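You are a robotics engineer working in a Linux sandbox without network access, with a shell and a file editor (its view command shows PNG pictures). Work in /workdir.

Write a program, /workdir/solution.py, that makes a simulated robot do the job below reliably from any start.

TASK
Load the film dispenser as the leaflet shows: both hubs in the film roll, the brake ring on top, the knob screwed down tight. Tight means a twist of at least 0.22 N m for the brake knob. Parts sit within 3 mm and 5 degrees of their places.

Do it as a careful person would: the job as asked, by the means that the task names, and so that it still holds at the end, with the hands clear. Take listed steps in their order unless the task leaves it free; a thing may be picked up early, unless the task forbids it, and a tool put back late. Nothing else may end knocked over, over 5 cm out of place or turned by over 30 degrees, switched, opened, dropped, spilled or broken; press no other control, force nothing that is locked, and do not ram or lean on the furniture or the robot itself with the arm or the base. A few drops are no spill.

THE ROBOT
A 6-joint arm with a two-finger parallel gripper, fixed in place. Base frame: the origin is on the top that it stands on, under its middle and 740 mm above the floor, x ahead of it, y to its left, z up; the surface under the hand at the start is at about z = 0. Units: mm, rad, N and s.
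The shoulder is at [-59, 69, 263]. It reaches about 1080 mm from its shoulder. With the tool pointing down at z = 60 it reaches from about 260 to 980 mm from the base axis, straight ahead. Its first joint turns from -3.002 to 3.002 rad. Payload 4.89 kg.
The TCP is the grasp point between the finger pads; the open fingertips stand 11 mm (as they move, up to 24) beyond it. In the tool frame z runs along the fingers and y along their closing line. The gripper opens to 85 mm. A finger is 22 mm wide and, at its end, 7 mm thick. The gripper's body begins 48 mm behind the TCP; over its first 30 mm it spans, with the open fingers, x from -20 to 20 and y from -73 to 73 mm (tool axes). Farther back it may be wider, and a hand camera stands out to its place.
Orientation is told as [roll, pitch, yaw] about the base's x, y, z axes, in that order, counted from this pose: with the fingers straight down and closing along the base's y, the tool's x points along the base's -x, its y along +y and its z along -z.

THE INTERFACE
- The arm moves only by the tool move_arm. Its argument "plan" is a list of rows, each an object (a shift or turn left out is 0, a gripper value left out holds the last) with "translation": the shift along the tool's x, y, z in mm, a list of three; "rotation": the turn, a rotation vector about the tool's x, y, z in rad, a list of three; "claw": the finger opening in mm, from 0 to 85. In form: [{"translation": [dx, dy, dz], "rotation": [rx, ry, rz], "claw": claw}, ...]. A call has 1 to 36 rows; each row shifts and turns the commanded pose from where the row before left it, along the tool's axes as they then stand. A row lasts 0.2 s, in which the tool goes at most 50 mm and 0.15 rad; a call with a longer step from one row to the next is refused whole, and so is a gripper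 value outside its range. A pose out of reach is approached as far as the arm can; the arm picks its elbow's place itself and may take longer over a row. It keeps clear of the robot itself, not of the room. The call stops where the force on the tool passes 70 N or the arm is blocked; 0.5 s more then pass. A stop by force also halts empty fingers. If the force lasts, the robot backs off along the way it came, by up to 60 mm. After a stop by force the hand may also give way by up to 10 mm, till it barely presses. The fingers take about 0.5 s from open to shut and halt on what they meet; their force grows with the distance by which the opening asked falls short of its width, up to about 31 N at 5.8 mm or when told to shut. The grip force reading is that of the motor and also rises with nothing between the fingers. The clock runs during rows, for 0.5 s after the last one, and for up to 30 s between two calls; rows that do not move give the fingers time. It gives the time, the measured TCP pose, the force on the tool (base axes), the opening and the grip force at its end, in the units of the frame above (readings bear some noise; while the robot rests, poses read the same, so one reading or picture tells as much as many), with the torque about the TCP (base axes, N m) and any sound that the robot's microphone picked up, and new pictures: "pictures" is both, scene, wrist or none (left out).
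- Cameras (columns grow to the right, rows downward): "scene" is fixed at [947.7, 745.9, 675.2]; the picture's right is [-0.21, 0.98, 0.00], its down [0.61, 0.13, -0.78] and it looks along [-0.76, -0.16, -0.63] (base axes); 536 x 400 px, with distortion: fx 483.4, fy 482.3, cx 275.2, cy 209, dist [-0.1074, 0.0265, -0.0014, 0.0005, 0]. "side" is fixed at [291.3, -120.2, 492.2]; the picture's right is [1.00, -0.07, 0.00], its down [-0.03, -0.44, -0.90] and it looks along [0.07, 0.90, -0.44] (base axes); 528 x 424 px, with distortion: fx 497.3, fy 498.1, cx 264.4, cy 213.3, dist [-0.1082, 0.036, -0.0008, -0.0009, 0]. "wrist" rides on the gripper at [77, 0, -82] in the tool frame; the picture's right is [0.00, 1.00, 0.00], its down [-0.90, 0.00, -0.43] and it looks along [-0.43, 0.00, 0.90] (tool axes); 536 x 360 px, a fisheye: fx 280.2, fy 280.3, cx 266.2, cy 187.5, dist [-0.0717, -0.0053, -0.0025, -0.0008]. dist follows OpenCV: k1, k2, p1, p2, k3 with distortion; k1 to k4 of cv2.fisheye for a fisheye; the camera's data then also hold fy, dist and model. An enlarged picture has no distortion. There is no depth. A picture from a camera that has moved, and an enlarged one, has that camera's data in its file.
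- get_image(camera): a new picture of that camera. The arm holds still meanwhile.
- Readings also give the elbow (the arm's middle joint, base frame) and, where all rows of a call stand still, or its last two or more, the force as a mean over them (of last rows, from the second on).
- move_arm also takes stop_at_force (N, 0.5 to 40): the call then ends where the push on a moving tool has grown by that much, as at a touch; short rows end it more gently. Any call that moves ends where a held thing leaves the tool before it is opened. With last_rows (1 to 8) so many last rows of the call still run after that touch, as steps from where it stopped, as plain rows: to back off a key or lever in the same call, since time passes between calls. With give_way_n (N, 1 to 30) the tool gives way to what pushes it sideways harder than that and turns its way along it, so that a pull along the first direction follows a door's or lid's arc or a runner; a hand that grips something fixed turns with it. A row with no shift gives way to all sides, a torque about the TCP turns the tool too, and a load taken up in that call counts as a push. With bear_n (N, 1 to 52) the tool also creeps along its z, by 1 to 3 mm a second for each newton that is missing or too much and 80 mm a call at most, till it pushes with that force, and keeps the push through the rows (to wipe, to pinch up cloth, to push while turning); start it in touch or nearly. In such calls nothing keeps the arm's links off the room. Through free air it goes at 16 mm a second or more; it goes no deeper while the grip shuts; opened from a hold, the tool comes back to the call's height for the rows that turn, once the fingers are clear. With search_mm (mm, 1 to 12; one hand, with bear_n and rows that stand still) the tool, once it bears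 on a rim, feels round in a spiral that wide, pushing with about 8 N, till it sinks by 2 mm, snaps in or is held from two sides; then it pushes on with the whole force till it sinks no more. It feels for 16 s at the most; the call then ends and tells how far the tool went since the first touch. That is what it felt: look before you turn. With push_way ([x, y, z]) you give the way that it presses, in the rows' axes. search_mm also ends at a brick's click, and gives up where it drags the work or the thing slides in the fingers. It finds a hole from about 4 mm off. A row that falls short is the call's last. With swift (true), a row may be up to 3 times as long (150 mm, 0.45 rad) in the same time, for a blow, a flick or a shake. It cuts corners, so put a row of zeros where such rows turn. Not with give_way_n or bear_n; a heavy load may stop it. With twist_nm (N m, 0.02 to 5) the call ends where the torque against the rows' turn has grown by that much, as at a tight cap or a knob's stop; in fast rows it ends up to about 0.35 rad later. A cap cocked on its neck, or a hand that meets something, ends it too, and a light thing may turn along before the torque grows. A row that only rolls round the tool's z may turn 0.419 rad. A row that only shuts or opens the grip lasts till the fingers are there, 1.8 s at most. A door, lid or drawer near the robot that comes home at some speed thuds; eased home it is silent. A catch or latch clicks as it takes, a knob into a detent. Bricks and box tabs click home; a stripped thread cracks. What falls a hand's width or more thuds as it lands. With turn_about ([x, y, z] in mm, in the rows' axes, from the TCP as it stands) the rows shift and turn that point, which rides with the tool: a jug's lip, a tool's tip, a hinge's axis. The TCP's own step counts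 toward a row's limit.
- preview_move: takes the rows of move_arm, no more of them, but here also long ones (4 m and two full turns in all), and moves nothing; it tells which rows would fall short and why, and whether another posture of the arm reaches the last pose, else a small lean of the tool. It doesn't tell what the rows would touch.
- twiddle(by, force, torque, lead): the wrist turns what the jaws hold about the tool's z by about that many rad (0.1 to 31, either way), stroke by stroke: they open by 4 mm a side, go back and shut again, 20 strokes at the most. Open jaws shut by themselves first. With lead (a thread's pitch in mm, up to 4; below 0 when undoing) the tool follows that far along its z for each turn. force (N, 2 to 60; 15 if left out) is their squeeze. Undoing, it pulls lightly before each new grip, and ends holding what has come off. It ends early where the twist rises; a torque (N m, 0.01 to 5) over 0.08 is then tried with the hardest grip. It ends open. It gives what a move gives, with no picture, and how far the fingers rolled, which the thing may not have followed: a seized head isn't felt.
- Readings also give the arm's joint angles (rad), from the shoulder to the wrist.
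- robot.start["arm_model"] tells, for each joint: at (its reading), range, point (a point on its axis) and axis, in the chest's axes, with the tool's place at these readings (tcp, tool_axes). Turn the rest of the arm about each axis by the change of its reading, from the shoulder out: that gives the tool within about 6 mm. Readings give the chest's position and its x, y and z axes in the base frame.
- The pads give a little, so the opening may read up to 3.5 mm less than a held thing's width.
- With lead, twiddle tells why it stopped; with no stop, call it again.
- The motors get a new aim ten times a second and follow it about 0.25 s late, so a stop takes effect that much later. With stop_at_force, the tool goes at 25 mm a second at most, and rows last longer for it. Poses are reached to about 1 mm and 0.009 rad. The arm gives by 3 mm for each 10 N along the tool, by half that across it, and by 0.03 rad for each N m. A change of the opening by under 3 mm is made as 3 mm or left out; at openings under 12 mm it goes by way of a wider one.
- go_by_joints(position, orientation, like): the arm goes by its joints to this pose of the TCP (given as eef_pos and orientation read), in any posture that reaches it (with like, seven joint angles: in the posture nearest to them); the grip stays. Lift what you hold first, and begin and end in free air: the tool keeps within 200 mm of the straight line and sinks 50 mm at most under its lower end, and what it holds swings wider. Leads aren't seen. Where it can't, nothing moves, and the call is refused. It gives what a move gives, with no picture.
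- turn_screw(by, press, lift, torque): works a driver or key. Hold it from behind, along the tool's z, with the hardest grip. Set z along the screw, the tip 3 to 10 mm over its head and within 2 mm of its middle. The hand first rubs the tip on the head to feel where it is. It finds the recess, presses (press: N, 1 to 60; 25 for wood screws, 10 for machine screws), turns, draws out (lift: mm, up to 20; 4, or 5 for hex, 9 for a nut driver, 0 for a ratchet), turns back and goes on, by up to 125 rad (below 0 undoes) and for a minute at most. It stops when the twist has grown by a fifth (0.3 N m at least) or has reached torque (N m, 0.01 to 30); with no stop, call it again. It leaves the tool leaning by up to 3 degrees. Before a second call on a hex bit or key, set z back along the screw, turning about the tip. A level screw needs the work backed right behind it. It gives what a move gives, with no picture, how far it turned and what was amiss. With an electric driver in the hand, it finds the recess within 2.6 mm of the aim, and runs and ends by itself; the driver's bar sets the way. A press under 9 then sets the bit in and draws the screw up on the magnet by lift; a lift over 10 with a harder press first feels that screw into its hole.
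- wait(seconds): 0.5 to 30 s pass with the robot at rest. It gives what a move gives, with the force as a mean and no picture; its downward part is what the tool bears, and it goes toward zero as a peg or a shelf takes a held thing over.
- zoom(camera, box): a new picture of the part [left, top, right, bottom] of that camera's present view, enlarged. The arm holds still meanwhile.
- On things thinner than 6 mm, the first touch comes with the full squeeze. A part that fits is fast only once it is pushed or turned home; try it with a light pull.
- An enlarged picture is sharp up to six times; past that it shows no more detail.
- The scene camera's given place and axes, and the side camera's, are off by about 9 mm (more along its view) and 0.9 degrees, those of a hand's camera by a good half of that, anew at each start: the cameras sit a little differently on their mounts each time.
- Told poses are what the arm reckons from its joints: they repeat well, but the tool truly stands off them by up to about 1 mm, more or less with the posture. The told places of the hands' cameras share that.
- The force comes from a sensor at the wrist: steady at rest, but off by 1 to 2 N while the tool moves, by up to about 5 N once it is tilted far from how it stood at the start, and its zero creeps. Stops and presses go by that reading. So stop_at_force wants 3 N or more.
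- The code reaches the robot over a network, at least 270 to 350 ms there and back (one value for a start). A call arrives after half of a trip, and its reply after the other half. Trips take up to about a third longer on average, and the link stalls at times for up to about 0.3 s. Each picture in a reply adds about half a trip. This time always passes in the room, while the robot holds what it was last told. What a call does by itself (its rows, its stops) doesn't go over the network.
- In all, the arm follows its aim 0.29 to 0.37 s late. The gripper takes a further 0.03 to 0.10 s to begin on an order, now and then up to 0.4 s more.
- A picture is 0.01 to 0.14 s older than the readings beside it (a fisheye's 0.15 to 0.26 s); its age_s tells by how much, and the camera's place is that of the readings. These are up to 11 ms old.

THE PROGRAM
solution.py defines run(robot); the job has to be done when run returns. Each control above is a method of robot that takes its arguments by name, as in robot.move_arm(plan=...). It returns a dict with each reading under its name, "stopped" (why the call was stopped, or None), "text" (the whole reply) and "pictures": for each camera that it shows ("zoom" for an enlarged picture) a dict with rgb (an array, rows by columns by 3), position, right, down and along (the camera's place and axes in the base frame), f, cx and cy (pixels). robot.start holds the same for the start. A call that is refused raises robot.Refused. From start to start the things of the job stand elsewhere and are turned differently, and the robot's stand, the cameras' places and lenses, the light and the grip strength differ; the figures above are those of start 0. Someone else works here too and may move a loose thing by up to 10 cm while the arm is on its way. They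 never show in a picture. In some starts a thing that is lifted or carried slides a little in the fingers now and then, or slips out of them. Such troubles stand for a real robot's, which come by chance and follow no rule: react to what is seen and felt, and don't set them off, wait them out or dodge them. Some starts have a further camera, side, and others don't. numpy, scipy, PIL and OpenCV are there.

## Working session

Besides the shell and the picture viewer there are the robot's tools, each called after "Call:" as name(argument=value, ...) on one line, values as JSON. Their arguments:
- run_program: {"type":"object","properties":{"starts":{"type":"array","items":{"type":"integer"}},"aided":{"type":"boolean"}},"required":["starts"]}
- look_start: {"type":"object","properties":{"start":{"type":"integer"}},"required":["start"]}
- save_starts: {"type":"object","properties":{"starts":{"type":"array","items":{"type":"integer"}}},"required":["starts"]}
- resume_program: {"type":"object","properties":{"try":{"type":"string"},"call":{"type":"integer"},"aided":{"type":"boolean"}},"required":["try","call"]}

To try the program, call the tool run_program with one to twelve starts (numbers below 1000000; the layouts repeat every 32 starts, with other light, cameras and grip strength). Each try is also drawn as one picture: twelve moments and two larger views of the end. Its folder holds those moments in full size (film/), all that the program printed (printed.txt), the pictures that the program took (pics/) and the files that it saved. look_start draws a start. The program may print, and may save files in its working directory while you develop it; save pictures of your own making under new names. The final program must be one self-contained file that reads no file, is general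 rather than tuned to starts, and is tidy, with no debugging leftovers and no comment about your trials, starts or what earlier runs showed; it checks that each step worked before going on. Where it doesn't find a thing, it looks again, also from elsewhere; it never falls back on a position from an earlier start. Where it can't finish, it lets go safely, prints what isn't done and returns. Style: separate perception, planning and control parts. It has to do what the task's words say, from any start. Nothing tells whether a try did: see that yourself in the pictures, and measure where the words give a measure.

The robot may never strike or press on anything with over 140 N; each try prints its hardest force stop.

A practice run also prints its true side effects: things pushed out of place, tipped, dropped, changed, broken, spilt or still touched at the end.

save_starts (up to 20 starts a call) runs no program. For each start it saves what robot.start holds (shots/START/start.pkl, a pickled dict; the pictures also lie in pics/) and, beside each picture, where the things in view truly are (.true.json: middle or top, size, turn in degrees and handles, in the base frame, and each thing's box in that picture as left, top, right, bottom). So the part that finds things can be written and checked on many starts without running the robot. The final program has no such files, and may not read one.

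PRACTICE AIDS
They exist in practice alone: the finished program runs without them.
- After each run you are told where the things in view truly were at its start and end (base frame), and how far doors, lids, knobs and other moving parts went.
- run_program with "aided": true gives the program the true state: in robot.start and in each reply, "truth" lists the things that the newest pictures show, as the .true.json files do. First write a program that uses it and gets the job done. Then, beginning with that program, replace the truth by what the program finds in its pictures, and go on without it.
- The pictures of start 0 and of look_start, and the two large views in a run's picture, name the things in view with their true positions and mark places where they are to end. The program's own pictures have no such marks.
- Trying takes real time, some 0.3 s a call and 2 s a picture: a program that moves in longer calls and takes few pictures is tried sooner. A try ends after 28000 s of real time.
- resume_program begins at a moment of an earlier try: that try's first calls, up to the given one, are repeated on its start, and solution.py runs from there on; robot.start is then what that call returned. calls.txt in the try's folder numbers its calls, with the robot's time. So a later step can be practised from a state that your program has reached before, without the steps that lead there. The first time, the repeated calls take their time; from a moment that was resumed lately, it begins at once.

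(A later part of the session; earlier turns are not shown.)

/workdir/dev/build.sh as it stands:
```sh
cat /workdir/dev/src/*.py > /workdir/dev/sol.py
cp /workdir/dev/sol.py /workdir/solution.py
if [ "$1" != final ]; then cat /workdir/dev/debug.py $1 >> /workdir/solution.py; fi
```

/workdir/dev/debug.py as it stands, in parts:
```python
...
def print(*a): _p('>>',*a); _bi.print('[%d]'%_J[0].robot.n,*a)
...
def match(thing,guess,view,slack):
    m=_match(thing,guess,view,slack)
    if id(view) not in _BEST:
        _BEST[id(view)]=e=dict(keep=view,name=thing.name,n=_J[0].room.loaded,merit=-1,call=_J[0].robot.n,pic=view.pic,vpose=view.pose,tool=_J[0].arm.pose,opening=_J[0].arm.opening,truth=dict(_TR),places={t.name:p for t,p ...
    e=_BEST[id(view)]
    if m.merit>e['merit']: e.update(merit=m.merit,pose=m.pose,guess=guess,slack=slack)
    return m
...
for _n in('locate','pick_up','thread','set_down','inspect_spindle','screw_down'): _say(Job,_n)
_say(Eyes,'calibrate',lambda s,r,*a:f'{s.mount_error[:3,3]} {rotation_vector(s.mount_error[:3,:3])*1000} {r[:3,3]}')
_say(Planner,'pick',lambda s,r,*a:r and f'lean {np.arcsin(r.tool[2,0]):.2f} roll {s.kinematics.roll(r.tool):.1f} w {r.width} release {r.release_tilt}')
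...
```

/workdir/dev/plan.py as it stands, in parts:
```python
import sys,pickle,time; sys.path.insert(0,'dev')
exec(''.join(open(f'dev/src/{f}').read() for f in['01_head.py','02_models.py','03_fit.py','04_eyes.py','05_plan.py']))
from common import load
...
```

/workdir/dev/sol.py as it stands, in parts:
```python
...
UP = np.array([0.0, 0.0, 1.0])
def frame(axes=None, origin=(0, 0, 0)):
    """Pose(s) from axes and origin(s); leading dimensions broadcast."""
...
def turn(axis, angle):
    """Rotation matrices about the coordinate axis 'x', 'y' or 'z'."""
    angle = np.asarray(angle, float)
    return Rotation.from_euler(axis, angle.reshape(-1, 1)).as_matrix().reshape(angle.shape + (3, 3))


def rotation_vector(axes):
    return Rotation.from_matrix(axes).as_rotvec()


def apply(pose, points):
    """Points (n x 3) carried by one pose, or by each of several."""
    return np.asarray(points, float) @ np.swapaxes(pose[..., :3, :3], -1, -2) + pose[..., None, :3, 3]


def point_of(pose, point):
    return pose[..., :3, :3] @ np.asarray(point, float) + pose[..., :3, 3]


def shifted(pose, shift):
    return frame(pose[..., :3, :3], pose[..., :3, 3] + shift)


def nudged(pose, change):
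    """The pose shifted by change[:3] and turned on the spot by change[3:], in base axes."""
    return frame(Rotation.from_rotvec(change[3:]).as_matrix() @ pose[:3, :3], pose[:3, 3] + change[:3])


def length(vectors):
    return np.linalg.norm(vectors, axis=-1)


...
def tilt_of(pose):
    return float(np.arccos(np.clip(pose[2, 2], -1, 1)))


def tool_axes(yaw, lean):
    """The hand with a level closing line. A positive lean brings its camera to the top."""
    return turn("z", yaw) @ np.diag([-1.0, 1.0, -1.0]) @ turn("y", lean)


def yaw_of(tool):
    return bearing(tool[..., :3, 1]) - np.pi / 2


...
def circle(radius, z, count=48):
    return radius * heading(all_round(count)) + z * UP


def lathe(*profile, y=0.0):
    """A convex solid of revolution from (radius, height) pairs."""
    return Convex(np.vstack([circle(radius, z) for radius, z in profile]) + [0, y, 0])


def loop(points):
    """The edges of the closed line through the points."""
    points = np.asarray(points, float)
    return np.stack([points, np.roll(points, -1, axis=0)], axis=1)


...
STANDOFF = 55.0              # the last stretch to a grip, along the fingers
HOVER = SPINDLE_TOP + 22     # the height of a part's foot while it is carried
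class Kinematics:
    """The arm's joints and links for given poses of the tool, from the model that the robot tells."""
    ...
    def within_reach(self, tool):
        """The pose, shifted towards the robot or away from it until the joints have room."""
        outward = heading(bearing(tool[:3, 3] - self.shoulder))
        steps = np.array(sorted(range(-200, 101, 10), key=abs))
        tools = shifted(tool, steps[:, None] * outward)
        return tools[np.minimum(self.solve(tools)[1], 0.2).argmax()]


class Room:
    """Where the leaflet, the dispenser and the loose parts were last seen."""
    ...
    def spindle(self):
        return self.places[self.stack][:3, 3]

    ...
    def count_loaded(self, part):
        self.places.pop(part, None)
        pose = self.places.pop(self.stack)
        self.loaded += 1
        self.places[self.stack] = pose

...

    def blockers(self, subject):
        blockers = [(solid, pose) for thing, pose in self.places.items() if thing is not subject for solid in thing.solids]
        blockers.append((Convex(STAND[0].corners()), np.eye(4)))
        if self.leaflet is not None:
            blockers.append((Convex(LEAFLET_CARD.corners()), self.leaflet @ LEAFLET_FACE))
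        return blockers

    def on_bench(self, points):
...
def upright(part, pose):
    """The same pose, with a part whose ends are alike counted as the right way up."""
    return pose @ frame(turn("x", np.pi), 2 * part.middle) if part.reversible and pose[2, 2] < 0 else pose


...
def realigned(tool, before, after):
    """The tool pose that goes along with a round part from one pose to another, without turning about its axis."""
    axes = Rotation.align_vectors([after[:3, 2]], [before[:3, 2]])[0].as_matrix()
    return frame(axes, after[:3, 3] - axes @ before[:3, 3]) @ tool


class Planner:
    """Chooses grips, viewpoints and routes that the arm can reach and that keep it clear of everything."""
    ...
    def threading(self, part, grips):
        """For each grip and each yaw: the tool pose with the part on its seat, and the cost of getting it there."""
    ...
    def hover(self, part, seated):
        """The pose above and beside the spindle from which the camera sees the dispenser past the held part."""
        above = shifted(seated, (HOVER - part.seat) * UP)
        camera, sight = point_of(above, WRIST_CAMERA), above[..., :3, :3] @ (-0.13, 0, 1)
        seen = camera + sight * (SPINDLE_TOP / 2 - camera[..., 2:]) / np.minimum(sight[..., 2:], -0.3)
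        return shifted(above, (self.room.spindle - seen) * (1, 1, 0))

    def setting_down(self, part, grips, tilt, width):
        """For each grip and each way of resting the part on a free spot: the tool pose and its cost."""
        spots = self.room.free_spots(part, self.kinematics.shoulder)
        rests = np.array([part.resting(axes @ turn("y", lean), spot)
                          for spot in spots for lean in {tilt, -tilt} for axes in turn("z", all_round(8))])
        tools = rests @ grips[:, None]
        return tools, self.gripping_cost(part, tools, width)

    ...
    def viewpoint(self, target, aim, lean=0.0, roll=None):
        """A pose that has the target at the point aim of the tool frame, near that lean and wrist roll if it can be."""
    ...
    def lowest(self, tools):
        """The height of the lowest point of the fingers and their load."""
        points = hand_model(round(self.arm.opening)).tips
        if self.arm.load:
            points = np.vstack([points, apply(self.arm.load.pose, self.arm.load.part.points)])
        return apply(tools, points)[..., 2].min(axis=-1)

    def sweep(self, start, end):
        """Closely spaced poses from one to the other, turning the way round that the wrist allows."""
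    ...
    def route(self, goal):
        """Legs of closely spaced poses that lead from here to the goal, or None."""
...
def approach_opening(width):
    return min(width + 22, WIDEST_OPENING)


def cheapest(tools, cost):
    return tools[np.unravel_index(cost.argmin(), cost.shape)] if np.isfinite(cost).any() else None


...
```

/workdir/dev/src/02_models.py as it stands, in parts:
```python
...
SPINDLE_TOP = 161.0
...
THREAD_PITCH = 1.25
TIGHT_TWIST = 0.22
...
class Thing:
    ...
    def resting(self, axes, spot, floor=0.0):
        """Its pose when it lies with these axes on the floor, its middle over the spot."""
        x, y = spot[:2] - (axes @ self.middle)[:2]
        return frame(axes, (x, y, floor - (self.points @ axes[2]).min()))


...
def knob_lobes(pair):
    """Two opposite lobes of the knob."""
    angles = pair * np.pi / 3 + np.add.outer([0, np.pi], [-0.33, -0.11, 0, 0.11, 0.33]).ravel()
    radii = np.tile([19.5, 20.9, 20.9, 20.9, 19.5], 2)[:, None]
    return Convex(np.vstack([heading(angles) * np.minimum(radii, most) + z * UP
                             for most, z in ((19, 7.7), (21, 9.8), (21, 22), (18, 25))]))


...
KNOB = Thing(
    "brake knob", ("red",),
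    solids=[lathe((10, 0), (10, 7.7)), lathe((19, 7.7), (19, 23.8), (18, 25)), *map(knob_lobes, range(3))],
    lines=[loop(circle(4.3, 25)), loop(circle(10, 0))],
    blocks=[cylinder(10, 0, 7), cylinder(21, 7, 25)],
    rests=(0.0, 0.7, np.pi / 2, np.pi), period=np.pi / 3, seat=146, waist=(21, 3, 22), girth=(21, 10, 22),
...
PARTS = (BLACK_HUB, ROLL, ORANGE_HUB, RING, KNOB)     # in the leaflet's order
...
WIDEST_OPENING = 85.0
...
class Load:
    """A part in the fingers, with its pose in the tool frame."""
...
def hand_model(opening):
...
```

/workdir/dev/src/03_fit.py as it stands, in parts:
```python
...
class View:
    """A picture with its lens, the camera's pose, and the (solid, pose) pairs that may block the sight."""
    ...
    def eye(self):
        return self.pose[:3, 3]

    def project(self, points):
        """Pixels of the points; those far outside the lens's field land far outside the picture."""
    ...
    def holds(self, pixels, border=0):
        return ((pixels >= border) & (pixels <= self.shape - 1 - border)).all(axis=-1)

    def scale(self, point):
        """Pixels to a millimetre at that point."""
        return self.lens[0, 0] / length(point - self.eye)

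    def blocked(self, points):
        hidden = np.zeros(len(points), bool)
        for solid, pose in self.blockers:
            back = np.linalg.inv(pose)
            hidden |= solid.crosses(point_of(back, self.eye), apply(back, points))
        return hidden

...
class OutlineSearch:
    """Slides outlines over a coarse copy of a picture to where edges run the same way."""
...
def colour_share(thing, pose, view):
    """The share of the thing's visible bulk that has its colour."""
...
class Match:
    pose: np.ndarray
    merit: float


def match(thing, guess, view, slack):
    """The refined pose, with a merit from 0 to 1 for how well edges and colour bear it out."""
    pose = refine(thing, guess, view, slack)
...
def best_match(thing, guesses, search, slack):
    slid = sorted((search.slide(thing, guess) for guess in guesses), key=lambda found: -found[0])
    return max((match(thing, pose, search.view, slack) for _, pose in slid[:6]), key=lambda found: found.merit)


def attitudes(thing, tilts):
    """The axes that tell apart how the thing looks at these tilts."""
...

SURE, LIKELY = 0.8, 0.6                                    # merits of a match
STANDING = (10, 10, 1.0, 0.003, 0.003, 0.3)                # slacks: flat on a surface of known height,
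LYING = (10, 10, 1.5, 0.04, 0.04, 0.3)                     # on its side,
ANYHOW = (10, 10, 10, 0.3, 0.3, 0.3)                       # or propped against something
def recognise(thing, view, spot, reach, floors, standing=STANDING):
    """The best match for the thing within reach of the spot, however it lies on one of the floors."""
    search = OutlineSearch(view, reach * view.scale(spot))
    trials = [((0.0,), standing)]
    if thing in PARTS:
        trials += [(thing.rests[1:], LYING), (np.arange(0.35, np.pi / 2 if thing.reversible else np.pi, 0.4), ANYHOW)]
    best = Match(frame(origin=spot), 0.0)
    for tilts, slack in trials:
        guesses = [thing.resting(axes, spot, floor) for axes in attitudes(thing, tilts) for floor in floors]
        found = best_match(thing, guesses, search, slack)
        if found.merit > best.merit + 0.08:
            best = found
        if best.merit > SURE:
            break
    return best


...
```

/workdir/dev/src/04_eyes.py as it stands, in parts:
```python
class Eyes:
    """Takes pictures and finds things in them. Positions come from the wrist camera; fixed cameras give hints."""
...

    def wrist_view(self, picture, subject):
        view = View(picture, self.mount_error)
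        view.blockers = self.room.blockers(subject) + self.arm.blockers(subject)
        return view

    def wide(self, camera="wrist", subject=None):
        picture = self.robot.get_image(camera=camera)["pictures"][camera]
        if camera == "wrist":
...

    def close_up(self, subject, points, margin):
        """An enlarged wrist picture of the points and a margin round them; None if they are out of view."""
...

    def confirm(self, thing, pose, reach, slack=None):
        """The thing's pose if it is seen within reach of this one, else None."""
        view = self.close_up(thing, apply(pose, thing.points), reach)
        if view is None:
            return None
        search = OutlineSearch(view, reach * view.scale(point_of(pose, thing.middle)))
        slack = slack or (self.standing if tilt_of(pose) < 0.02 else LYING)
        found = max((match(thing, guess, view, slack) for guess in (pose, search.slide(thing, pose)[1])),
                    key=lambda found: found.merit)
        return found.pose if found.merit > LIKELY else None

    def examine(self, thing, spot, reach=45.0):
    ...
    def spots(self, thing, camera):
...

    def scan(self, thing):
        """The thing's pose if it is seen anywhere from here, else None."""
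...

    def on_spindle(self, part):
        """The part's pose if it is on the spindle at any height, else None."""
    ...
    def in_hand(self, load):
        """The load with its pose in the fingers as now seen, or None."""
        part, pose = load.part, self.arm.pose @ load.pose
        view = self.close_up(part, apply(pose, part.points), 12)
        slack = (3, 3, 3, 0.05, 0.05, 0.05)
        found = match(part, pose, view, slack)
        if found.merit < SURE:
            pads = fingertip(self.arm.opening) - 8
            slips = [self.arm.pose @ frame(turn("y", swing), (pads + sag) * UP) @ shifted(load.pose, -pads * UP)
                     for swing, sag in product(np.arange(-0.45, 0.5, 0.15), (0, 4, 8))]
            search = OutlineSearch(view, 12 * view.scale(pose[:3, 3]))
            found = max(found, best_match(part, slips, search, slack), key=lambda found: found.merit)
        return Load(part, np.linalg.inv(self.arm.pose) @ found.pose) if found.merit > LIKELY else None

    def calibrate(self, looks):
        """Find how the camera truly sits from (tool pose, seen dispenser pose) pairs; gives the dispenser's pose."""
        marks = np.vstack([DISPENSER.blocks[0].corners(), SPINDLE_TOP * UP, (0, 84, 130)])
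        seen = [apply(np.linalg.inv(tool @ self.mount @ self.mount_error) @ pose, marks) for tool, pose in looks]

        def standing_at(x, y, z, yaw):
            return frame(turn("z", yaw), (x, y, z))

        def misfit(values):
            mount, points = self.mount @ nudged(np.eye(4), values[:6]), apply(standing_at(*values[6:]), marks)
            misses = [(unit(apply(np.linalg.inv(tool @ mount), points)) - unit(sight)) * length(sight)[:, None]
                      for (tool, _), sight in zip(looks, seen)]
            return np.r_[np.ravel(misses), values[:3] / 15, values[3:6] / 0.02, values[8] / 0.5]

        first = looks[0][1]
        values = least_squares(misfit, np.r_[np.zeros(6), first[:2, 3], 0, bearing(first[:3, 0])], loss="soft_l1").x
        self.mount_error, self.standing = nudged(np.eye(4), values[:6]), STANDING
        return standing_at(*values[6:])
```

```bash
cd /workdir; python - <<'E'
def sub(f,a,b):
    p='dev/src/'+f; s=open(p).read(); assert s.count(a)==1,(f,a,s.count(a)); open(p,'w').write(s.replace(a,b))
# knob model
sub('02_models.py',"[-0.33, -0.11, 0, 0.11, 0.33]","[-0.41, -0.11, 0, 0.11, 0.41]")
sub('02_models.py',"[19.5, 20.9, 20.9, 20.9, 19.5]","[19.1, 20.75, 21, 20.75, 19.1]")
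sub('02_models.py',"((19, 7.7), (21, 9.8)","((19, 7), (21, 9.8)")
sub('02_models.py',"lathe((10, 0), (10, 7.7)), lathe((19, 7.7), (19, 23.8), (18, 25))","lathe((10, 0), (10, 7)), lathe((18.9, 7), (18.9, 22), (18, 25))")
sub('02_models.py',"lines=[loop(circle(4.3, 25)), loop(circle(10, 0))]","lines=[loop(circle(4.3, 25)), loop(circle(18, 25)), loop(circle(10, 0))]")
# second slide
sub('03_fit.py',"""    return max((match(thing, pose, search.view, slack) for _, pose in slid[:6]), key=lambda found: found.merit)
""","""    return max(match(thing, search.slide(thing, pose)[1], search.view, slack) for _, pose in slid[:6])
""")
sub('03_fit.py',"""    pose: np.ndarray
    merit: float
""","""    pose: np.ndarray
    merit: float

    def __lt__(self, other):
        return self.merit < other.merit
""")
sub('03_fit.py',"SURE, LIKELY = 0.8, 0.6                                    #","SURE, LIKELY, POOR = 0.8, 0.6, 0.4                         #")
sub('03_fit.py',"""    trials = [((0.0,), standing)]
    if thing in PARTS:
        trials += [(thing.rests[1:], LYING), (np.arange(0.35, np.pi / 2 if thing.reversible else np.pi, 0.4), ANYHOW)]
    best = Match(frame(origin=spot), 0.0)
    for tilts, slack in trials:
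        guesses = [thing.resting(axes, spot, floor) for axes in attitudes(thing, tilts) for floor in floors]
        found = best_match(thing, guesses, search, slack)
        if found.merit > best.merit + 0.08:
""","""    trials = [((0.0,), standing, 0.0)]
    if thing in PARTS:
        trials += [(thing.rests[1:], LYING, LIKELY),
                   (np.arange(0.35, np.pi / 2 if thing.reversible else np.pi, 0.4), ANYHOW, (LIKELY + SURE) / 2)]
    best = Match(frame(origin=spot), 0.0)
    for tilts, slack, least in trials:
        guesses = [thing.resting(axes, spot, floor) for axes in attitudes(thing, tilts) for floor in floors]
        found = best_match(thing, guesses, search, slack)
        if found.merit > max(best.merit + 0.08, least):
""")
sub('04_eyes.py','''    def confirm(self, thing, pose, reach, slack=None):
        """The thing's pose if it is seen within reach of this one, else None."""
        view = self.close_up(thing, apply(pose, thing.points), reach)
        if view is None:
            return None
        search = OutlineSearch(view, reach * view.scale(point_of(pose, thing.middle)))
        slack = slack or (self.standing if tilt_of(pose) < 0.02 else LYING)
        found = max((match(thing, guess, view, slack) for guess in (pose, search.slide(thing, pose)[1])),
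                    key=lambda found: found.merit)
        return found.pose if found.merit > LIKELY else None
''','''    def confirm(self, thing, pose, reach, least=LIKELY):
        """The thing's pose if it is seen within reach of this one, else None."""
        view = self.close_up(thing, apply(pose, thing.points), reach)
        if view is None:
            return None
        search = OutlineSearch(view, reach * view.scale(point_of(pose, thing.middle)))
        slack = LYING if thing in PARTS and tilt_of(pose) > 0.02 else self.standing
        found = max(match(thing, guess, view, slack) for guess in (pose, search.slide(thing, pose)[1]))
        return found.pose if found.merit > least else None

    def gone(self):
        """The things whose places are in plain sight from here, but which are not there."""
        view, gone = self.wide(), []
        for thing, pose in self.room.places.items():
            view.blockers = self.blockers(thing)
            points = apply(pose, thing.points)
            in_sight = np.mean(view.holds(view.project(points), 10) & ~view.blocked(points)) > 0.7
            if in_sight and colour_share(thing, pose, view) < 0.4 and self.confirm(thing, pose, 10, POOR) is None:
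                gone.append(thing)
        return gone
''')
sub('04_eyes.py','''    def wrist_view(self, picture, subject):
        view = View(picture, self.mount_error)
        view.blockers = self.room.blockers(subject) + self.arm.blockers(subject)
''','''    def blockers(self, subject):
        return self.room.blockers(subject) + self.arm.blockers(subject)

    def wrist_view(self, picture, subject):
        view = View(picture, self.mount_error)
        view.blockers = self.blockers(subject)
''')
sub('04_eyes.py',"found = max(found, best_match(part, slips, search, slack), key=lambda found: found.merit)","found = max(found, best_match(part, slips, search, slack))")
sub('04_eyes.py','''pairs; gives the dispenser's pose."""''','''pairs.

        Gives the dispenser's pose, or None if the looks do not agree.
        """''')
sub('04_eyes.py','''loss="soft_l1").x
''','''loss="soft_l1").x
        self.disagreement = np.sqrt(np.mean(misfit(values) ** 2))
        if self.disagreement > 0.7:
            return None
''')
E
cat > dev/src/06_control.py <<'E'

# ======================================================================================
# Control
# ======================================================================================

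class Setback(Exception):
    """A step did not go as planned. The job looks again and goes on from what it finds."""


class Arm:
    """Moves the arm and the fingers, and keeps the latest readings."""
    GIVE = 0.15                  # mm for each newton across the tool

    def __init__(self, robot):
        self.robot = robot
        self.load = None
        self.missed = []         # poses that it did not get to
        self.note(robot.start)

    def note(self, reply):
        """Take in a reply; gives why the call was stopped, if it was."""
        axes = Rotation.from_euler("xyz", reply["orientation"]).as_matrix() @ tool_axes(0.0, 0.0)
        self.pose = frame(axes, reply["eef_pos"])
        self.force = np.array(reply["force"])
        self.opening = float(np.clip(reply["grip_width"], 0, WIDEST_OPENING))
        if self.load and (self.opening < 12 or "left the tool" in (reply["stopped"] or "")):
            part, self.load = self.load.part, None
            raise Setback(f"the {part.name} left the fingers")
        return reply["stopped"]

    def blockers(self, subject):
        blockers = [(solid, self.pose) for solid in hand_model(round(self.opening)).solids]
        if self.load and self.load.part is not subject:
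            blockers += [(solid, self.pose @ self.load.pose) for solid in self.load.part.solids]
        return blockers

    def follow(self, poses, **guards):
        """Pass through the poses, one to a row; gives whether a guard or an obstacle stopped it."""
        poses = np.concatenate([self.pose[None], poses])
        rows = [{"translation": step[:3, 3].tolist(), "rotation": rotation_vector(step[:3, :3]).tolist()}
                for step in np.linalg.inv(poses[:-1]) @ poses[1:]]
        return any(self.note(self.robot.move_arm(plan=rows[first:first + 36], pictures="none", **guards))
                   for first in range(0, len(rows), 36))

    def slide(self, goal, step=20.0, **guards):
        """Go straight to the goal, so many millimetres to a row."""
        change = np.r_[(goal - self.pose)[:3, 3], rotation_vector(goal[:3, :3] @ self.pose[:3, :3].T)]
        count = int(max(length(change[:3]) / step, length(change[3:]) / 0.1)) + 1
        return self.follow([nudged(self.pose, change * (row + 1) / count) for row in range(count)], **guards)

    def set_opening(self, opening):
        if abs(opening - self.opening) > 3:
            self.note(self.robot.move_arm(plan=[{"claw": float(opening)}], pictures="none"))

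    def let_go(self):
        self.load = None
        self.set_opening(min(self.opening + 18, WIDEST_OPENING))

    def twiddle(self, angle, torque):
        """Turn what is between the fingers down its thread; gives whether the twist rose to the torque."""
        stop = self.note(self.robot.twiddle(by=angle, force=15, torque=torque, lead=THREAD_PITCH))
        if stop and "rose to the torque" not in stop:
            raise Setback(f"the turning ended early: {stop}")
        return bool(stop)

    def pause(self, seconds):
        self.note(self.robot.wait(seconds=seconds))


# ======================================================================================
# The job
# ======================================================================================

ATTEMPTS = 16                # for one part, counting each turning over and each new grip
SEAT_TOLERANCE = 2.0
AIMED_TWIST = 1.3 * TIGHT_TWIST
# (where the dispenser is to be in the tool frame, lean, wrist roll)
CALIBRATION_LOOKS = (((-25, 0, 240), 0.0, 1.8), ((10, 60, 190), 0.3, 0.6),
                     ((-30, -70, 250), -0.3, -0.6), ((0, 0, 180), 0.0, -1.8))


class Job:
    def __init__(self, robot):
        self.robot = robot
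        self.arm = Arm(robot)
        self.room = Room()
        self.eyes = Eyes(robot, self.arm, self.room)
        self.planner = Planner(Kinematics(robot.start), self.room, self.arm)
        self.release_tilt = None     # how the part in the fingers is to be set down, if not on the spindle
        self.free_force = None       # the force reading while that part touches nothing else
        self.knob_tight = False

    def persist(self, step, *arguments):
        """Repeat the step until it says that it is done; gives whether it got there."""
        for _ in range(ATTEMPTS):
            try:
                if step(*arguments):
                    return True
            except (Setback, self.robot.Refused) as trouble:
                print(f"Setback: {trouble}.")
        return False

    # ---- moving about

    def travel(self, goal):
        """Go to the goal by a clear route; the way down among the things is looked at first, and felt for."""
        legs = None if goal is None else self.planner.route(goal)
        if legs is None:
            self.arm.missed += [] if goal is None else [goal]
            raise Setback("there is no clear way to the next pose")
        low = self.planner.lowest(goal) < HOVER - 10
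        brisk = [pose for leg in (legs[:-1] if low else legs) for pose in [*leg[2:-1:3], leg[-1], leg[-1]]]
        stopped = bool(brisk) and self.arm.follow(brisk)
        if low and not stopped:
            for thing in self.eyes.gone():
                self.locate(thing)
                raise Setback(f"the {thing.name} was not where it had been seen")
            stopped = self.arm.follow(self.planner.sweep(self.arm.pose, goal), stop_at_force=8)
        if stopped or length(apply(self.arm.pose, 100 * np.eye(3)) - apply(goal, 100 * np.eye(3))).max() > 12:
            self.arm.missed.append(goal)
            raise Setback("the arm did not get to its pose")

    def rise(self):
        height = HOVER - self.planner.lowest(self.arm.pose)
        if height > 0:
            self.arm.slide(self.planner.kinematics.within_reach(shifted(self.arm.pose, height * UP)))

    def look_at(self, target, aim, lean=0.0, roll=None):
        if not self.arm.load and self.planner.lowest(self.arm.pose) > HOVER - 10:
            self.arm.set_opening(WIDEST_OPENING)
        self.travel(self.planner.viewpoint(target, aim, lean, roll))

    # ---- finding things

    def places_to_search(self, thing, last):
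        """(target, wrist roll) for each further look: where it was, where the fixed cameras hint, then all over."""
        if last is not None:
            yield last[:3, 3], None
        for roll in (-1.5, 1.5):
            for camera in self.eyes.fixed:
                for spot in self.eyes.spots(thing, camera)[:2]:
                    yield spot, roll
            for x in (-350, 0, 350):
                yield point_of(self.room.leaflet, (x, -250 + 70 * roll, 0)), roll

    def locate(self, thing):
        last = self.room.places.pop(thing, None)
        pose = self.eyes.scan(thing)
        for target, roll in () if pose is not None else self.places_to_search(thing, last):
            try:
                self.look_at(target, (-30, 0, 260), roll=roll)
            except Setback:
                continue
            pose = self.eyes.scan(thing)
            if pose is not None:
                break
        if pose is None:
            raise Setback(f"the {thing.name} is nowhere to be seen")
        self.room.note(thing, pose)

    def find_leaflet(self):
        """Place the leaflet, the one obstacle that the hand cannot simply pass over; if need be, look all round."""
        found = max(find_leaflet(self.eyes.wide(camera)) for camera in self.eyes.fixed)
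        below = np.multiply(self.robot.start["eef_pos"], (1, 1, 0))
        for roll in (2.4, 0.8, -0.8, -2.4):
            if found.merit > SURE:
                break
            self.look_at(below, (0, 0, 400), roll=roll)
            found = max(found, find_leaflet(self.eyes.wide()))
        if found.merit < LIKELY:
            raise Setback("the leaflet is nowhere to be seen")
        self.room.leaflet = found.pose
        return True

    def calibrate(self):
        """Find the dispenser and see it from several sides, which shows how the wrist camera truly sits."""
        stack = self.room.stack
        if stack not in self.room.places:
            self.locate(stack)
        looks = []
        for aim, lean, roll in CALIBRATION_LOOKS:
            before = self.room.places[stack]
            self.look_at(point_of(before, (0, 25, 60)), aim, lean, roll)
            pose = self.eyes.confirm(stack, before, 30)
            if pose is None:
                self.locate(stack)
            else:
                self.room.note(stack, pose)
            if length(self.room.spindle - before[:3, 3]) > 35:
                looks.clear()
            looks.append((self.arm.pose, self.room.places[stack]))
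        pose = self.eyes.calibrate(looks) if len(looks) == len(CALIBRATION_LOOKS) else None
        if pose is None:
            raise Setback("the looks at the dispenser do not agree")
        self.room.note(stack, pose)
        return True

    def survey(self):
        self.look_at(point_of(self.room.leaflet, (0, -80, 0)), (-20, 0, 420))
        found = find_leaflet(self.eyes.wide())
        if found.merit > SURE:
            self.room.leaflet = found.pose
        for part in PARTS:
            pose = self.eyes.scan(part)
            if pose is not None:
                self.room.note(part, pose)
        for part in PARTS:
            if part not in self.room.places:
                self.locate(part)
        return True

    def check_place(self, thing, tolerance):
        """See again just where the thing is, which has to be near where it was thought to be."""
        before = self.room.places[thing]
        pose = self.eyes.confirm(thing, before, 1.7 * tolerance)
        if pose is None:
            self.locate(thing)
        else:
            self.room.note(thing, pose)
        if pose is None or length(point_of(pose, thing.middle) - point_of(before, thing.middle)) > tolerance:
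            raise Setback(f"the {thing.name} was not where it had been seen")

    def inspect_spindle(self, part):
        """Note the part's pose if it is on the spindle."""
        self.look_at(self.room.spindle + (part.seat + part.middle[2]) * UP, (-10, 0, max(140, 230 - part.seat)), -0.3)
        self.room.places[part] = frame(origin=self.room.spindle + part.seat * UP)
        try:
            self.check_place(self.room.stack, 12)
        finally:
            del self.room.places[part]
        pose = self.eyes.on_spindle(part)
        if pose is not None:
            self.room.note(part, pose)

    # ---- handling a part

    def pick_up(self, part):
        pick = self.planner.pick(part)
        if pick is None:
            self.locate(part)
            raise Setback(f"the fingers cannot get at the {part.name}")
        planned_for, standoff = self.room.places[part], frame(origin=-STANDOFF * UP)
        self.arm.set_opening(approach_opening(pick.width))
        self.travel(pick.tool @ standoff)
        self.check_place(part, 12)
        tool = realigned(pick.tool, planned_for, self.room.places[part])
        self.arm.slide(tool @ standoff)
        if self.arm.slide(tool, 5, stop_at_force=6) and length((self.arm.pose - tool)[:3, 3]) > 3:
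            self.arm.missed.append(tool)
            self.arm.slide(tool @ standoff)
            raise Setback(f"the hand met something on its way to the {part.name}")
        self.check_place(part, 4)
        self.free_force = self.arm.force
        self.arm.set_opening(0)
        pose = upright(part, self.room.places.pop(part))
        if abs(self.arm.opening - pick.width) > 4.5:
            self.arm.set_opening(approach_opening(pick.width))
            self.arm.slide(tool @ standoff)
            raise Setback(f"the fingers did not close on the {part.name} as they should")
        self.arm.load, self.release_tilt = Load(part, np.linalg.inv(self.arm.pose) @ pose), pick.release_tilt

    def held_pose(self):
        return self.arm.pose @ self.arm.load.pose

    def set_down(self, part):
        """Rest the held part on a free spot of the bench."""
        grip = np.linalg.inv(self.arm.load.pose)
        grip = frame(turn("z", -yaw_of(grip))) @ grip
        tool = cheapest(*self.planner.setting_down(part, grip[None], self.release_tilt or 0.0, self.arm.opening))
        self.travel(None if tool is None else shifted(tool, 15 * UP))
        self.arm.slide(shifted(tool, -4 * UP), 2, stop_at_force=4)
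        self.arm.let_go()
        self.arm.slide(self.arm.pose @ frame(origin=-STANDOFF * UP))
        self.arm.pause(1.0)

    def with_foot_at(self, height):
        """The tool pose that has the held part upright on the spindle's axis."""
        return realigned(self.arm.pose, self.held_pose(), frame(origin=self.room.spindle + height * UP))

    def foot_height(self):
        return self.held_pose()[2, 3] - self.room.spindle[2]

    def thread(self, part):
        """Bring the held part over the spindle and feel it onto the tip."""
        seated = cheapest(*self.planner.threading(part, np.linalg.inv(self.arm.load.pose)[None]))
        if seated is None:
            self.release_tilt = 0.0
            raise Setback(f"the {part.name} cannot go on the spindle as it is held")
        self.travel(self.planner.hover(part, seated))
        self.check_place(self.room.stack, 12)
        self.arm.slide(self.with_foot_at(HOVER))
        load = self.eyes.in_hand(self.arm.load)
        if load is None:
            self.arm.pause(0.5)
            self.release_tilt = 0.0
            raise Setback(f"it is not clear how the {part.name} sits in the fingers")
        self.arm.load = load
        if tilt_of(self.held_pose()) > 0.12:
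            raise Setback(f"the {part.name} has turned in the fingers")
        self.arm.slide(self.with_foot_at(SPINDLE_TOP + 8), 5)
        self.free_force = self.arm.force
        self.arm.slide(self.with_foot_at(SPINDLE_TOP + 3), 2, stop_at_force=4)
        if self.arm.slide(self.with_foot_at(SPINDLE_TOP - 12), 2, stop_at_force=4) and self.foot_height() > SPINDLE_TOP - 5:
            self.arm.missed.append(seated)
            self.rise()
            raise Setback(f"the {part.name} met the tip of the spindle")

    def heed_spindle(self):
        """Where the spindle pushes the held part sideways, correct the part's place in the fingers."""
        push = (self.arm.force - self.free_force) * (1, 1, 0)
        if length(push) > 2:
            held = frame(self.held_pose()[:3, :3], self.room.spindle + self.foot_height() * UP - Arm.GIVE * push)
            self.arm.load.pose = np.linalg.inv(self.arm.pose) @ held

    def push_home(self, part):
        """Take the held part down the spindle to its seat, pushing harder where it sticks."""
        forces, sticks = (6, 15, 30), 0
        while sticks < len(forces) and self.foot_height() > part.seat + SEAT_TOLERANCE:
            left = self.foot_height() - part.seat
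            height, step = (max(left - 35, 6), 5) if left > 8 else (-4, 2)
            self.heed_spindle()
            self.arm.slide(self.with_foot_at(part.seat + height), step, stop_at_force=forces[sticks])
            sticks = sticks + 1 if self.foot_height() - part.seat > left - 1.5 else 0
        self.arm.let_go()

    def screw_down(self):
        """Turn the knob, which rests on its thread, until the twist rises."""
        self.arm.load, self.knob_tight = None, False
        for angle in (2, 6, 12, 12, 12, 12):
            tight = self.arm.twiddle(angle, AIMED_TWIST)
            if self.arm.opening < 2 * KNOB.waist[0]:
                self.arm.set_opening(WIDEST_OPENING)
                raise Setback("the brake knob is no longer between the fingers")
            if tight:
                self.knob_tight = True
                return

    def load(self, part):
        """One round of work on the part; gives whether it was found finished."""
        if self.room.stack not in self.room.places:
            self.locate(self.room.stack)
        if not self.arm.load:
            if part not in self.room.places:
                self.rise()
                self.inspect_spindle(part)
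            if part not in self.room.places:
                self.locate(part)
            if self.is_seated(part) and (part is not KNOB or self.knob_tight):
                self.room.count_loaded(part)
                return True
            self.pick_up(part)
        if not self.is_threaded(self.held_pose()):
            self.arm.slide(shifted(self.arm.pose, 20 * UP), 10)
            if self.release_tilt is not None:
                self.set_down(part)
                self.locate(part)
                return False
            self.thread(part)
        if part is KNOB:
            self.screw_down()
        else:
            self.push_home(part)
        return False

    def is_threaded(self, pose):
        x, y, z = pose[:3, 3] - self.room.spindle
        return np.hypot(x, y) < 3 and z < SPINDLE_TOP - 5 and tilt_of(pose) < 0.08

    def is_seated(self, part):
        pose = upright(part, self.room.places[part])
        return self.is_threaded(pose) and abs(pose[2, 3] - self.room.spindle[2] - part.seat) < SEAT_TOLERANCE

    def withdraw(self):
        """Leave the hand empty and above everything."""
        if self.arm.load:
            self.rise()
            self.set_down(self.arm.load.part)
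        self.rise()
        return True

    def work(self):
        if all(self.persist(step) for step in (self.find_leaflet, self.calibrate, self.survey)):
            for part in PARTS:
                if not self.persist(self.load, part):
                    break
        self.persist(self.withdraw)
        left = [part.name for part in PARTS[self.room.loaded:]]
        print("Not done: " + ", ".join(left) + "." if left else "The dispenser is loaded and its knob is tight.")


def run(robot):
    Job(robot).work()
E
sed -i "s/{r\[:3,3\]}')/{None if r is None else r[:3,3]} dis {s.disagreement:.2f}')/" dev/debug.py; grep -n "calibrate" dev/debug.py
bash dev/build.sh; python -c "import solution"; time python dev/plan.py | cut -c1-200
```

```text
65:_say(Eyes,'calibrate',lambda s,r,*a:f'{s.mount_error[:3,3]} {rotation_vector(s.mount_error[:3,:3])*1000} {None if r is None else r[:3,3]} dis {s.disagreement:.2f}')
[[1.05 0.2  1.58 1.77 1.57 1.05]] [1.045, 0.195, 0.0, 1.578, 1.773, 1.571, 1.045]
0 3331 | 333 l-0.75 s0.91/1.07 g27/15 | 333 l-0.23 s0.57/1.26 g60/10 | 331 l-0.00 s0.81/1.40 g67/28 | 331 l-0.00 s1.40/1.40 g43/24 | 331 l+0.00 s0.96/1.06 g29/27 4s
1 3333 | 333 l-0.75 s0.65/0.65 g30/15 | 333 l-0.00 s1.16/1.05 g105/ 8 | 331 l-0.00 s1.09/1.14 g67/28 | 331 l-0.00 s0.68/0.78 g25/24 | 331 l+0.00 s0.65/1.14 g25/27 3s
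2 3331 | 333 l-0.75 s0.65/0.70 g30/14 | 333 l-0.00 s1.08/1.40 g48/ 8 | 331 l-0.00 s0.55/1.40 g65/28 | 331 l-0.00 s0.97/1.40 g43/24 | 331 l+0.00 s1.24/1.13 g47/27 3s
3 3344 | 333 l-0.75 s0.73/0.81 g30/15 | 333 l-0.15 s0.72/0.86 g84/ 9 | 331 l-0.00 s1.08/0.65 g35/28 | 331 l-0.00 s1.25/0.63 g43/24 | 331 l+0.00 s0.97/0.61 g47/27 2s
4 3333 | 333 l-0.75 s0.69/1.15 g28/15 | 333 l-0.00 s1.04/1.40 g121/ 8 | 331 l-0.23 s0.55/1.53 g51/30 | 331 l-0.00 s0.62/1.40 g43/24 | 331 l+0.00 s1.25/1.19 g43/27 2s
5 3331 | 333 l-0.75 s0.65/0.89 g30/15 | 333 l-0.45 s0.57/1.19 g80/13 | 331 l-0.00 s1.10/1.10 g43/28 | 331 l-0.00 s1.37/1.08 g43/24 | 331 l+0.00 s1.12/1.03 g32/27 3s
6 3331 | 333 l-0.75 s0.65/0.66 g30/14 | 333 l-0.00 s0.98/1.40 g121/ 8 | 331 l-0.00 s1.16/1.40 g67/28 | 331 l-0.00 s0.65/1.40 g32/24 | NOPICK 3s
7 3331 | 333 l-0.75 s0.91/0.89 g30/14 | 333 l-0.00 s1.22/0.78 g84/ 8 | 331 l-0.45 s0.53/1.10 g45/29 | 331 l-0.00 s0.93/0.74 g37/24 | 331 l+0.00 s1.24/0.72 g47/27 3s
8 3331 | 333 l-0.75 s0.65/0.78 g30/14 | 333 l-0.00 s1.00/1.40 g121/ 8 | 331 l-0.00 s1.23/1.40 g35/28 | 331 l-0.00 s0.85/1.40 g26/24 | 331 l+0.00 s0.64/1.14 g46/27 4s
9 3333 | 333 l+0.90 s1.36/0.86 g32/14 | 333 l-0.00 s0.91/1.40 g101/ 8 | 331 l+0.07 s0.44/1.38 g44/29 | 331 l-0.00 s1.27/1.40 g27/24 | 331 l+0.00 s1.40/0.97 g47/27 4s
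10 3344 | 333 l-0.75 s0.97/0.88 g30/14 | 333 l-0.45 s0.54/1.01 g69/13 | 331 l-0.00 s0.70/0.72 g67/28 | 331 l-0.00 s1.29/0.70 g30/24 | 331 l+0.00 s1.17/0.68 g47/27 2s
11 3331 | 333 l-0.75 s0.65/0.73 g30/14 | 333 l-0.00 s0.59/0.66 g85/ 8 | 331 l-0.00 s0.72/0.66 g67/28 | 331 l-0.00 s0.66/0.66 g43/24 | 331 l+0.00 s0.85/1.00 g47/27 3s
12 4333 | 333 l-0.75 s0.72/0.75 g30/15 | 333 l-0.00 s0.98/1.40 g121/ 8 | 331 l-0.00 s1.34/1.40 g47/28 | 331 l-0.00 s1.23/1.40 g31/24 | 331 l+0.00 s0.29/0.95 g26/27 4s
13 3334 | 333 l-0.75 s0.95/0.67 g30/ 9 | 333 l-0.00 s0.64/0.78 g89/ 8 | 331 l-0.30 s0.57/1.08 g30/31 | 331 l-0.00 s1.35/0.74 g29/24 | 331 l+0.00 s1.38/0.73 g47/27 3s
14 3334 | 333 l-0.75 s0.76/0.71 g30/15 | 333 l-0.45 s0.60/1.05 g105/13 | 331 l-0.00 s0.95/0.76 g29/28 | 331 l-0.00 s1.09/0.75 g43/24 | 331 l+0.00 s1.40/0.73 g47/27 3s
15 3333 | 343 l-0.75 s0.66/1.21 g30/15 | 333 l-0.00 s1.20/1.15 g83/ 8 | 331 l-0.00 s1.11/1.15 g67/28 | 331 l-0.00 s1.09/1.15 g43/24 | 331 l+0.00 s0.40/1.15 g40/27 4s
16 3331 | 333 l-0.75 s0.65/0.65 g30/14 | 333 l-0.53 s0.53/1.13 g74/15 | 331 l-0.00 s1.29/0.96 g46/28 | 331 l-0.00 s1.35/0.94 g43/24 | 331 l+0.00 s1.38/0.93 g47/27 3s
17 1333 | 333 l-0.75 s0.65/0.56 g30/15 | 333 l-0.00 s0.66/1.40 g116/ 8 | 331 l-0.00 s1.24/1.40 g67/28 | 331 l-0.00 s1.40/1.40 g43/24 | 331 l+0.00 s0.22/0.95 g17/27 4s
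18 3331 | 333 l-0.75 s0.88/0.89 g30/15 | 333 l-0.00 s1.22/0.74 g108/ 8 | 131 l-0.00 s0.82/0.72 g37/28 | 331 l-0.00 s1.29/0.70 g43/24 | 331 l+0.00 s1.00/0.68 g27/27 3s
19 3331 | 333 l-0.75 s0.65/0.74 g30/15 | 333 l-0.00 s1.40/1.40 g52/ 8 | 331 l-0.00 s0.99/1.40 g61/28 | 331 l-0.00 s0.98/1.40 g43/24 | 331 l+0.00 s0.35/1.03 g34/27 4s
20 3333 | 333 l-0.75 s0.69/0.61 g30/14 | 333 l-0.00 s0.65/0.72 g121/ 8 | 331 l-0.00 s0.86/0.72 g67/28 | 331 l-0.00 s0.67/0.99 g43/24 | NOPICK 4s
21 3331 | 333 l-0.75 s0.69/0.75 g30/15 | 333 l-0.00 s0.65/0.60 g30/ 8 | 331 l-0.00 s0.62/0.60 g47/28 | 331 l-0.00 s0.63/0.60 g43/24 | 331 l+0.00 s0.78/1.06 g47/27 4s
22 3331 | 333 l-0.75 s0.65/0.85 g30/14 | 333 l-0.15 s0.59/1.13 g88/ 9 | 331 l-0.15 s0.56/1.16 g39/29 | 331 l-0.00 s1.16/1.06 g28/24 | 331 l+0.00 s0.97/0.97 g47/27 4s
23 3333 | 333 l-0.75 s0.65/0.66 g30/15 | 333 l-0.00 s1.25/1.40 g64/ 8 | 331 l-0.00 s1.31/1.40 g67/28 | 331 l-0.00 s1.35/1.40 g27/24 | 331 l+0.00 s0.71/1.01 g47/27 4s
24 3331 | 333 l-0.75 s0.67/1.03 g30/15 | 333 l-0.30 s0.51/1.19 g118/11 | 331 l-0.00 s1.32/1.14 g48/28 | 331 l-0.00 s1.04/1.14 g32/24 | 331 l+0.00 s1.38/1.11 g47/27 4s
25 1333 | 333 l-0.68 s0.74/0.59 g41/12 | 333 l-0.00 s0.63/0.67 g121/ 8 | 331 l-0.00 s0.65/0.67 g67/28 | 331 l-0.00 s0.79/0.67 g34/24 | 331 l+0.00 s0.72/0.99 g47/27 4s
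26 3331 | 333 l-0.75 s0.91/1.08 g27/14 | 333 l-0.08 s0.65/1.23 g72/ 8 | 331 l-0.30 s0.52/1.33 g64/25 | 331 l-0.00 s1.40/1.26 g37/24 | 331 l+0.00 s1.00/1.12 g28/27 3s
27 3331 | 333 l-0.68 s0.72/0.76 g31/12 | 333 l-0.00 s1.07/1.08 g52/ 8 | 331 l-0.00 s1.40/1.09 g67/28 | 331 l-0.00 s1.39/1.08 g43/24 | 331 l+0.00 s1.26/1.07 g31/27 3s
28 3331 | 333 l-0.75 s0.66/1.00 g25/15 | 333 l-0.00 s0.66/1.08 g92/ 8 | 331 l-0.38 s0.44/1.23 g63/31 | 331 l-0.00 s1.33/1.09 g32/24 | 331 l+0.00 s1.27/1.00 g47/27 3s
29 3333 | 333 l-0.75 s0.65/1.09 g30/15 | 333 l-0.68 s0.54/1.28 g45/19 | 331 l-0.15 s0.58/1.33 g66/28 | 331 l-0.00 s1.16/1.30 g30/24 | 331 l+0.00 s1.40/1.19 g47/27 4s
30 3333 | 333 l+0.82 s0.93/1.19 g37/12 | 333 l-0.00 s1.24/1.32 g121/ 8 | 331 l-0.00 s1.02/1.32 g67/28 | 331 l-0.00 s1.40/1.32 g43/24 | 331 l+0.00 s1.31/1.15 g47/27 3s
31 3333 | 333 l-0.75 s0.72/0.91 g30/15 | 333 l-0.00 s1.15/1.40 g83/ 8 | 331 l-0.00 s0.59/1.40 g63/28 | 331 l-0.00 s1.27/1.40 g43/24 | NOPICK 4s
real	1m50.615s
user	1m47.033s
sys	0m2.760s
```

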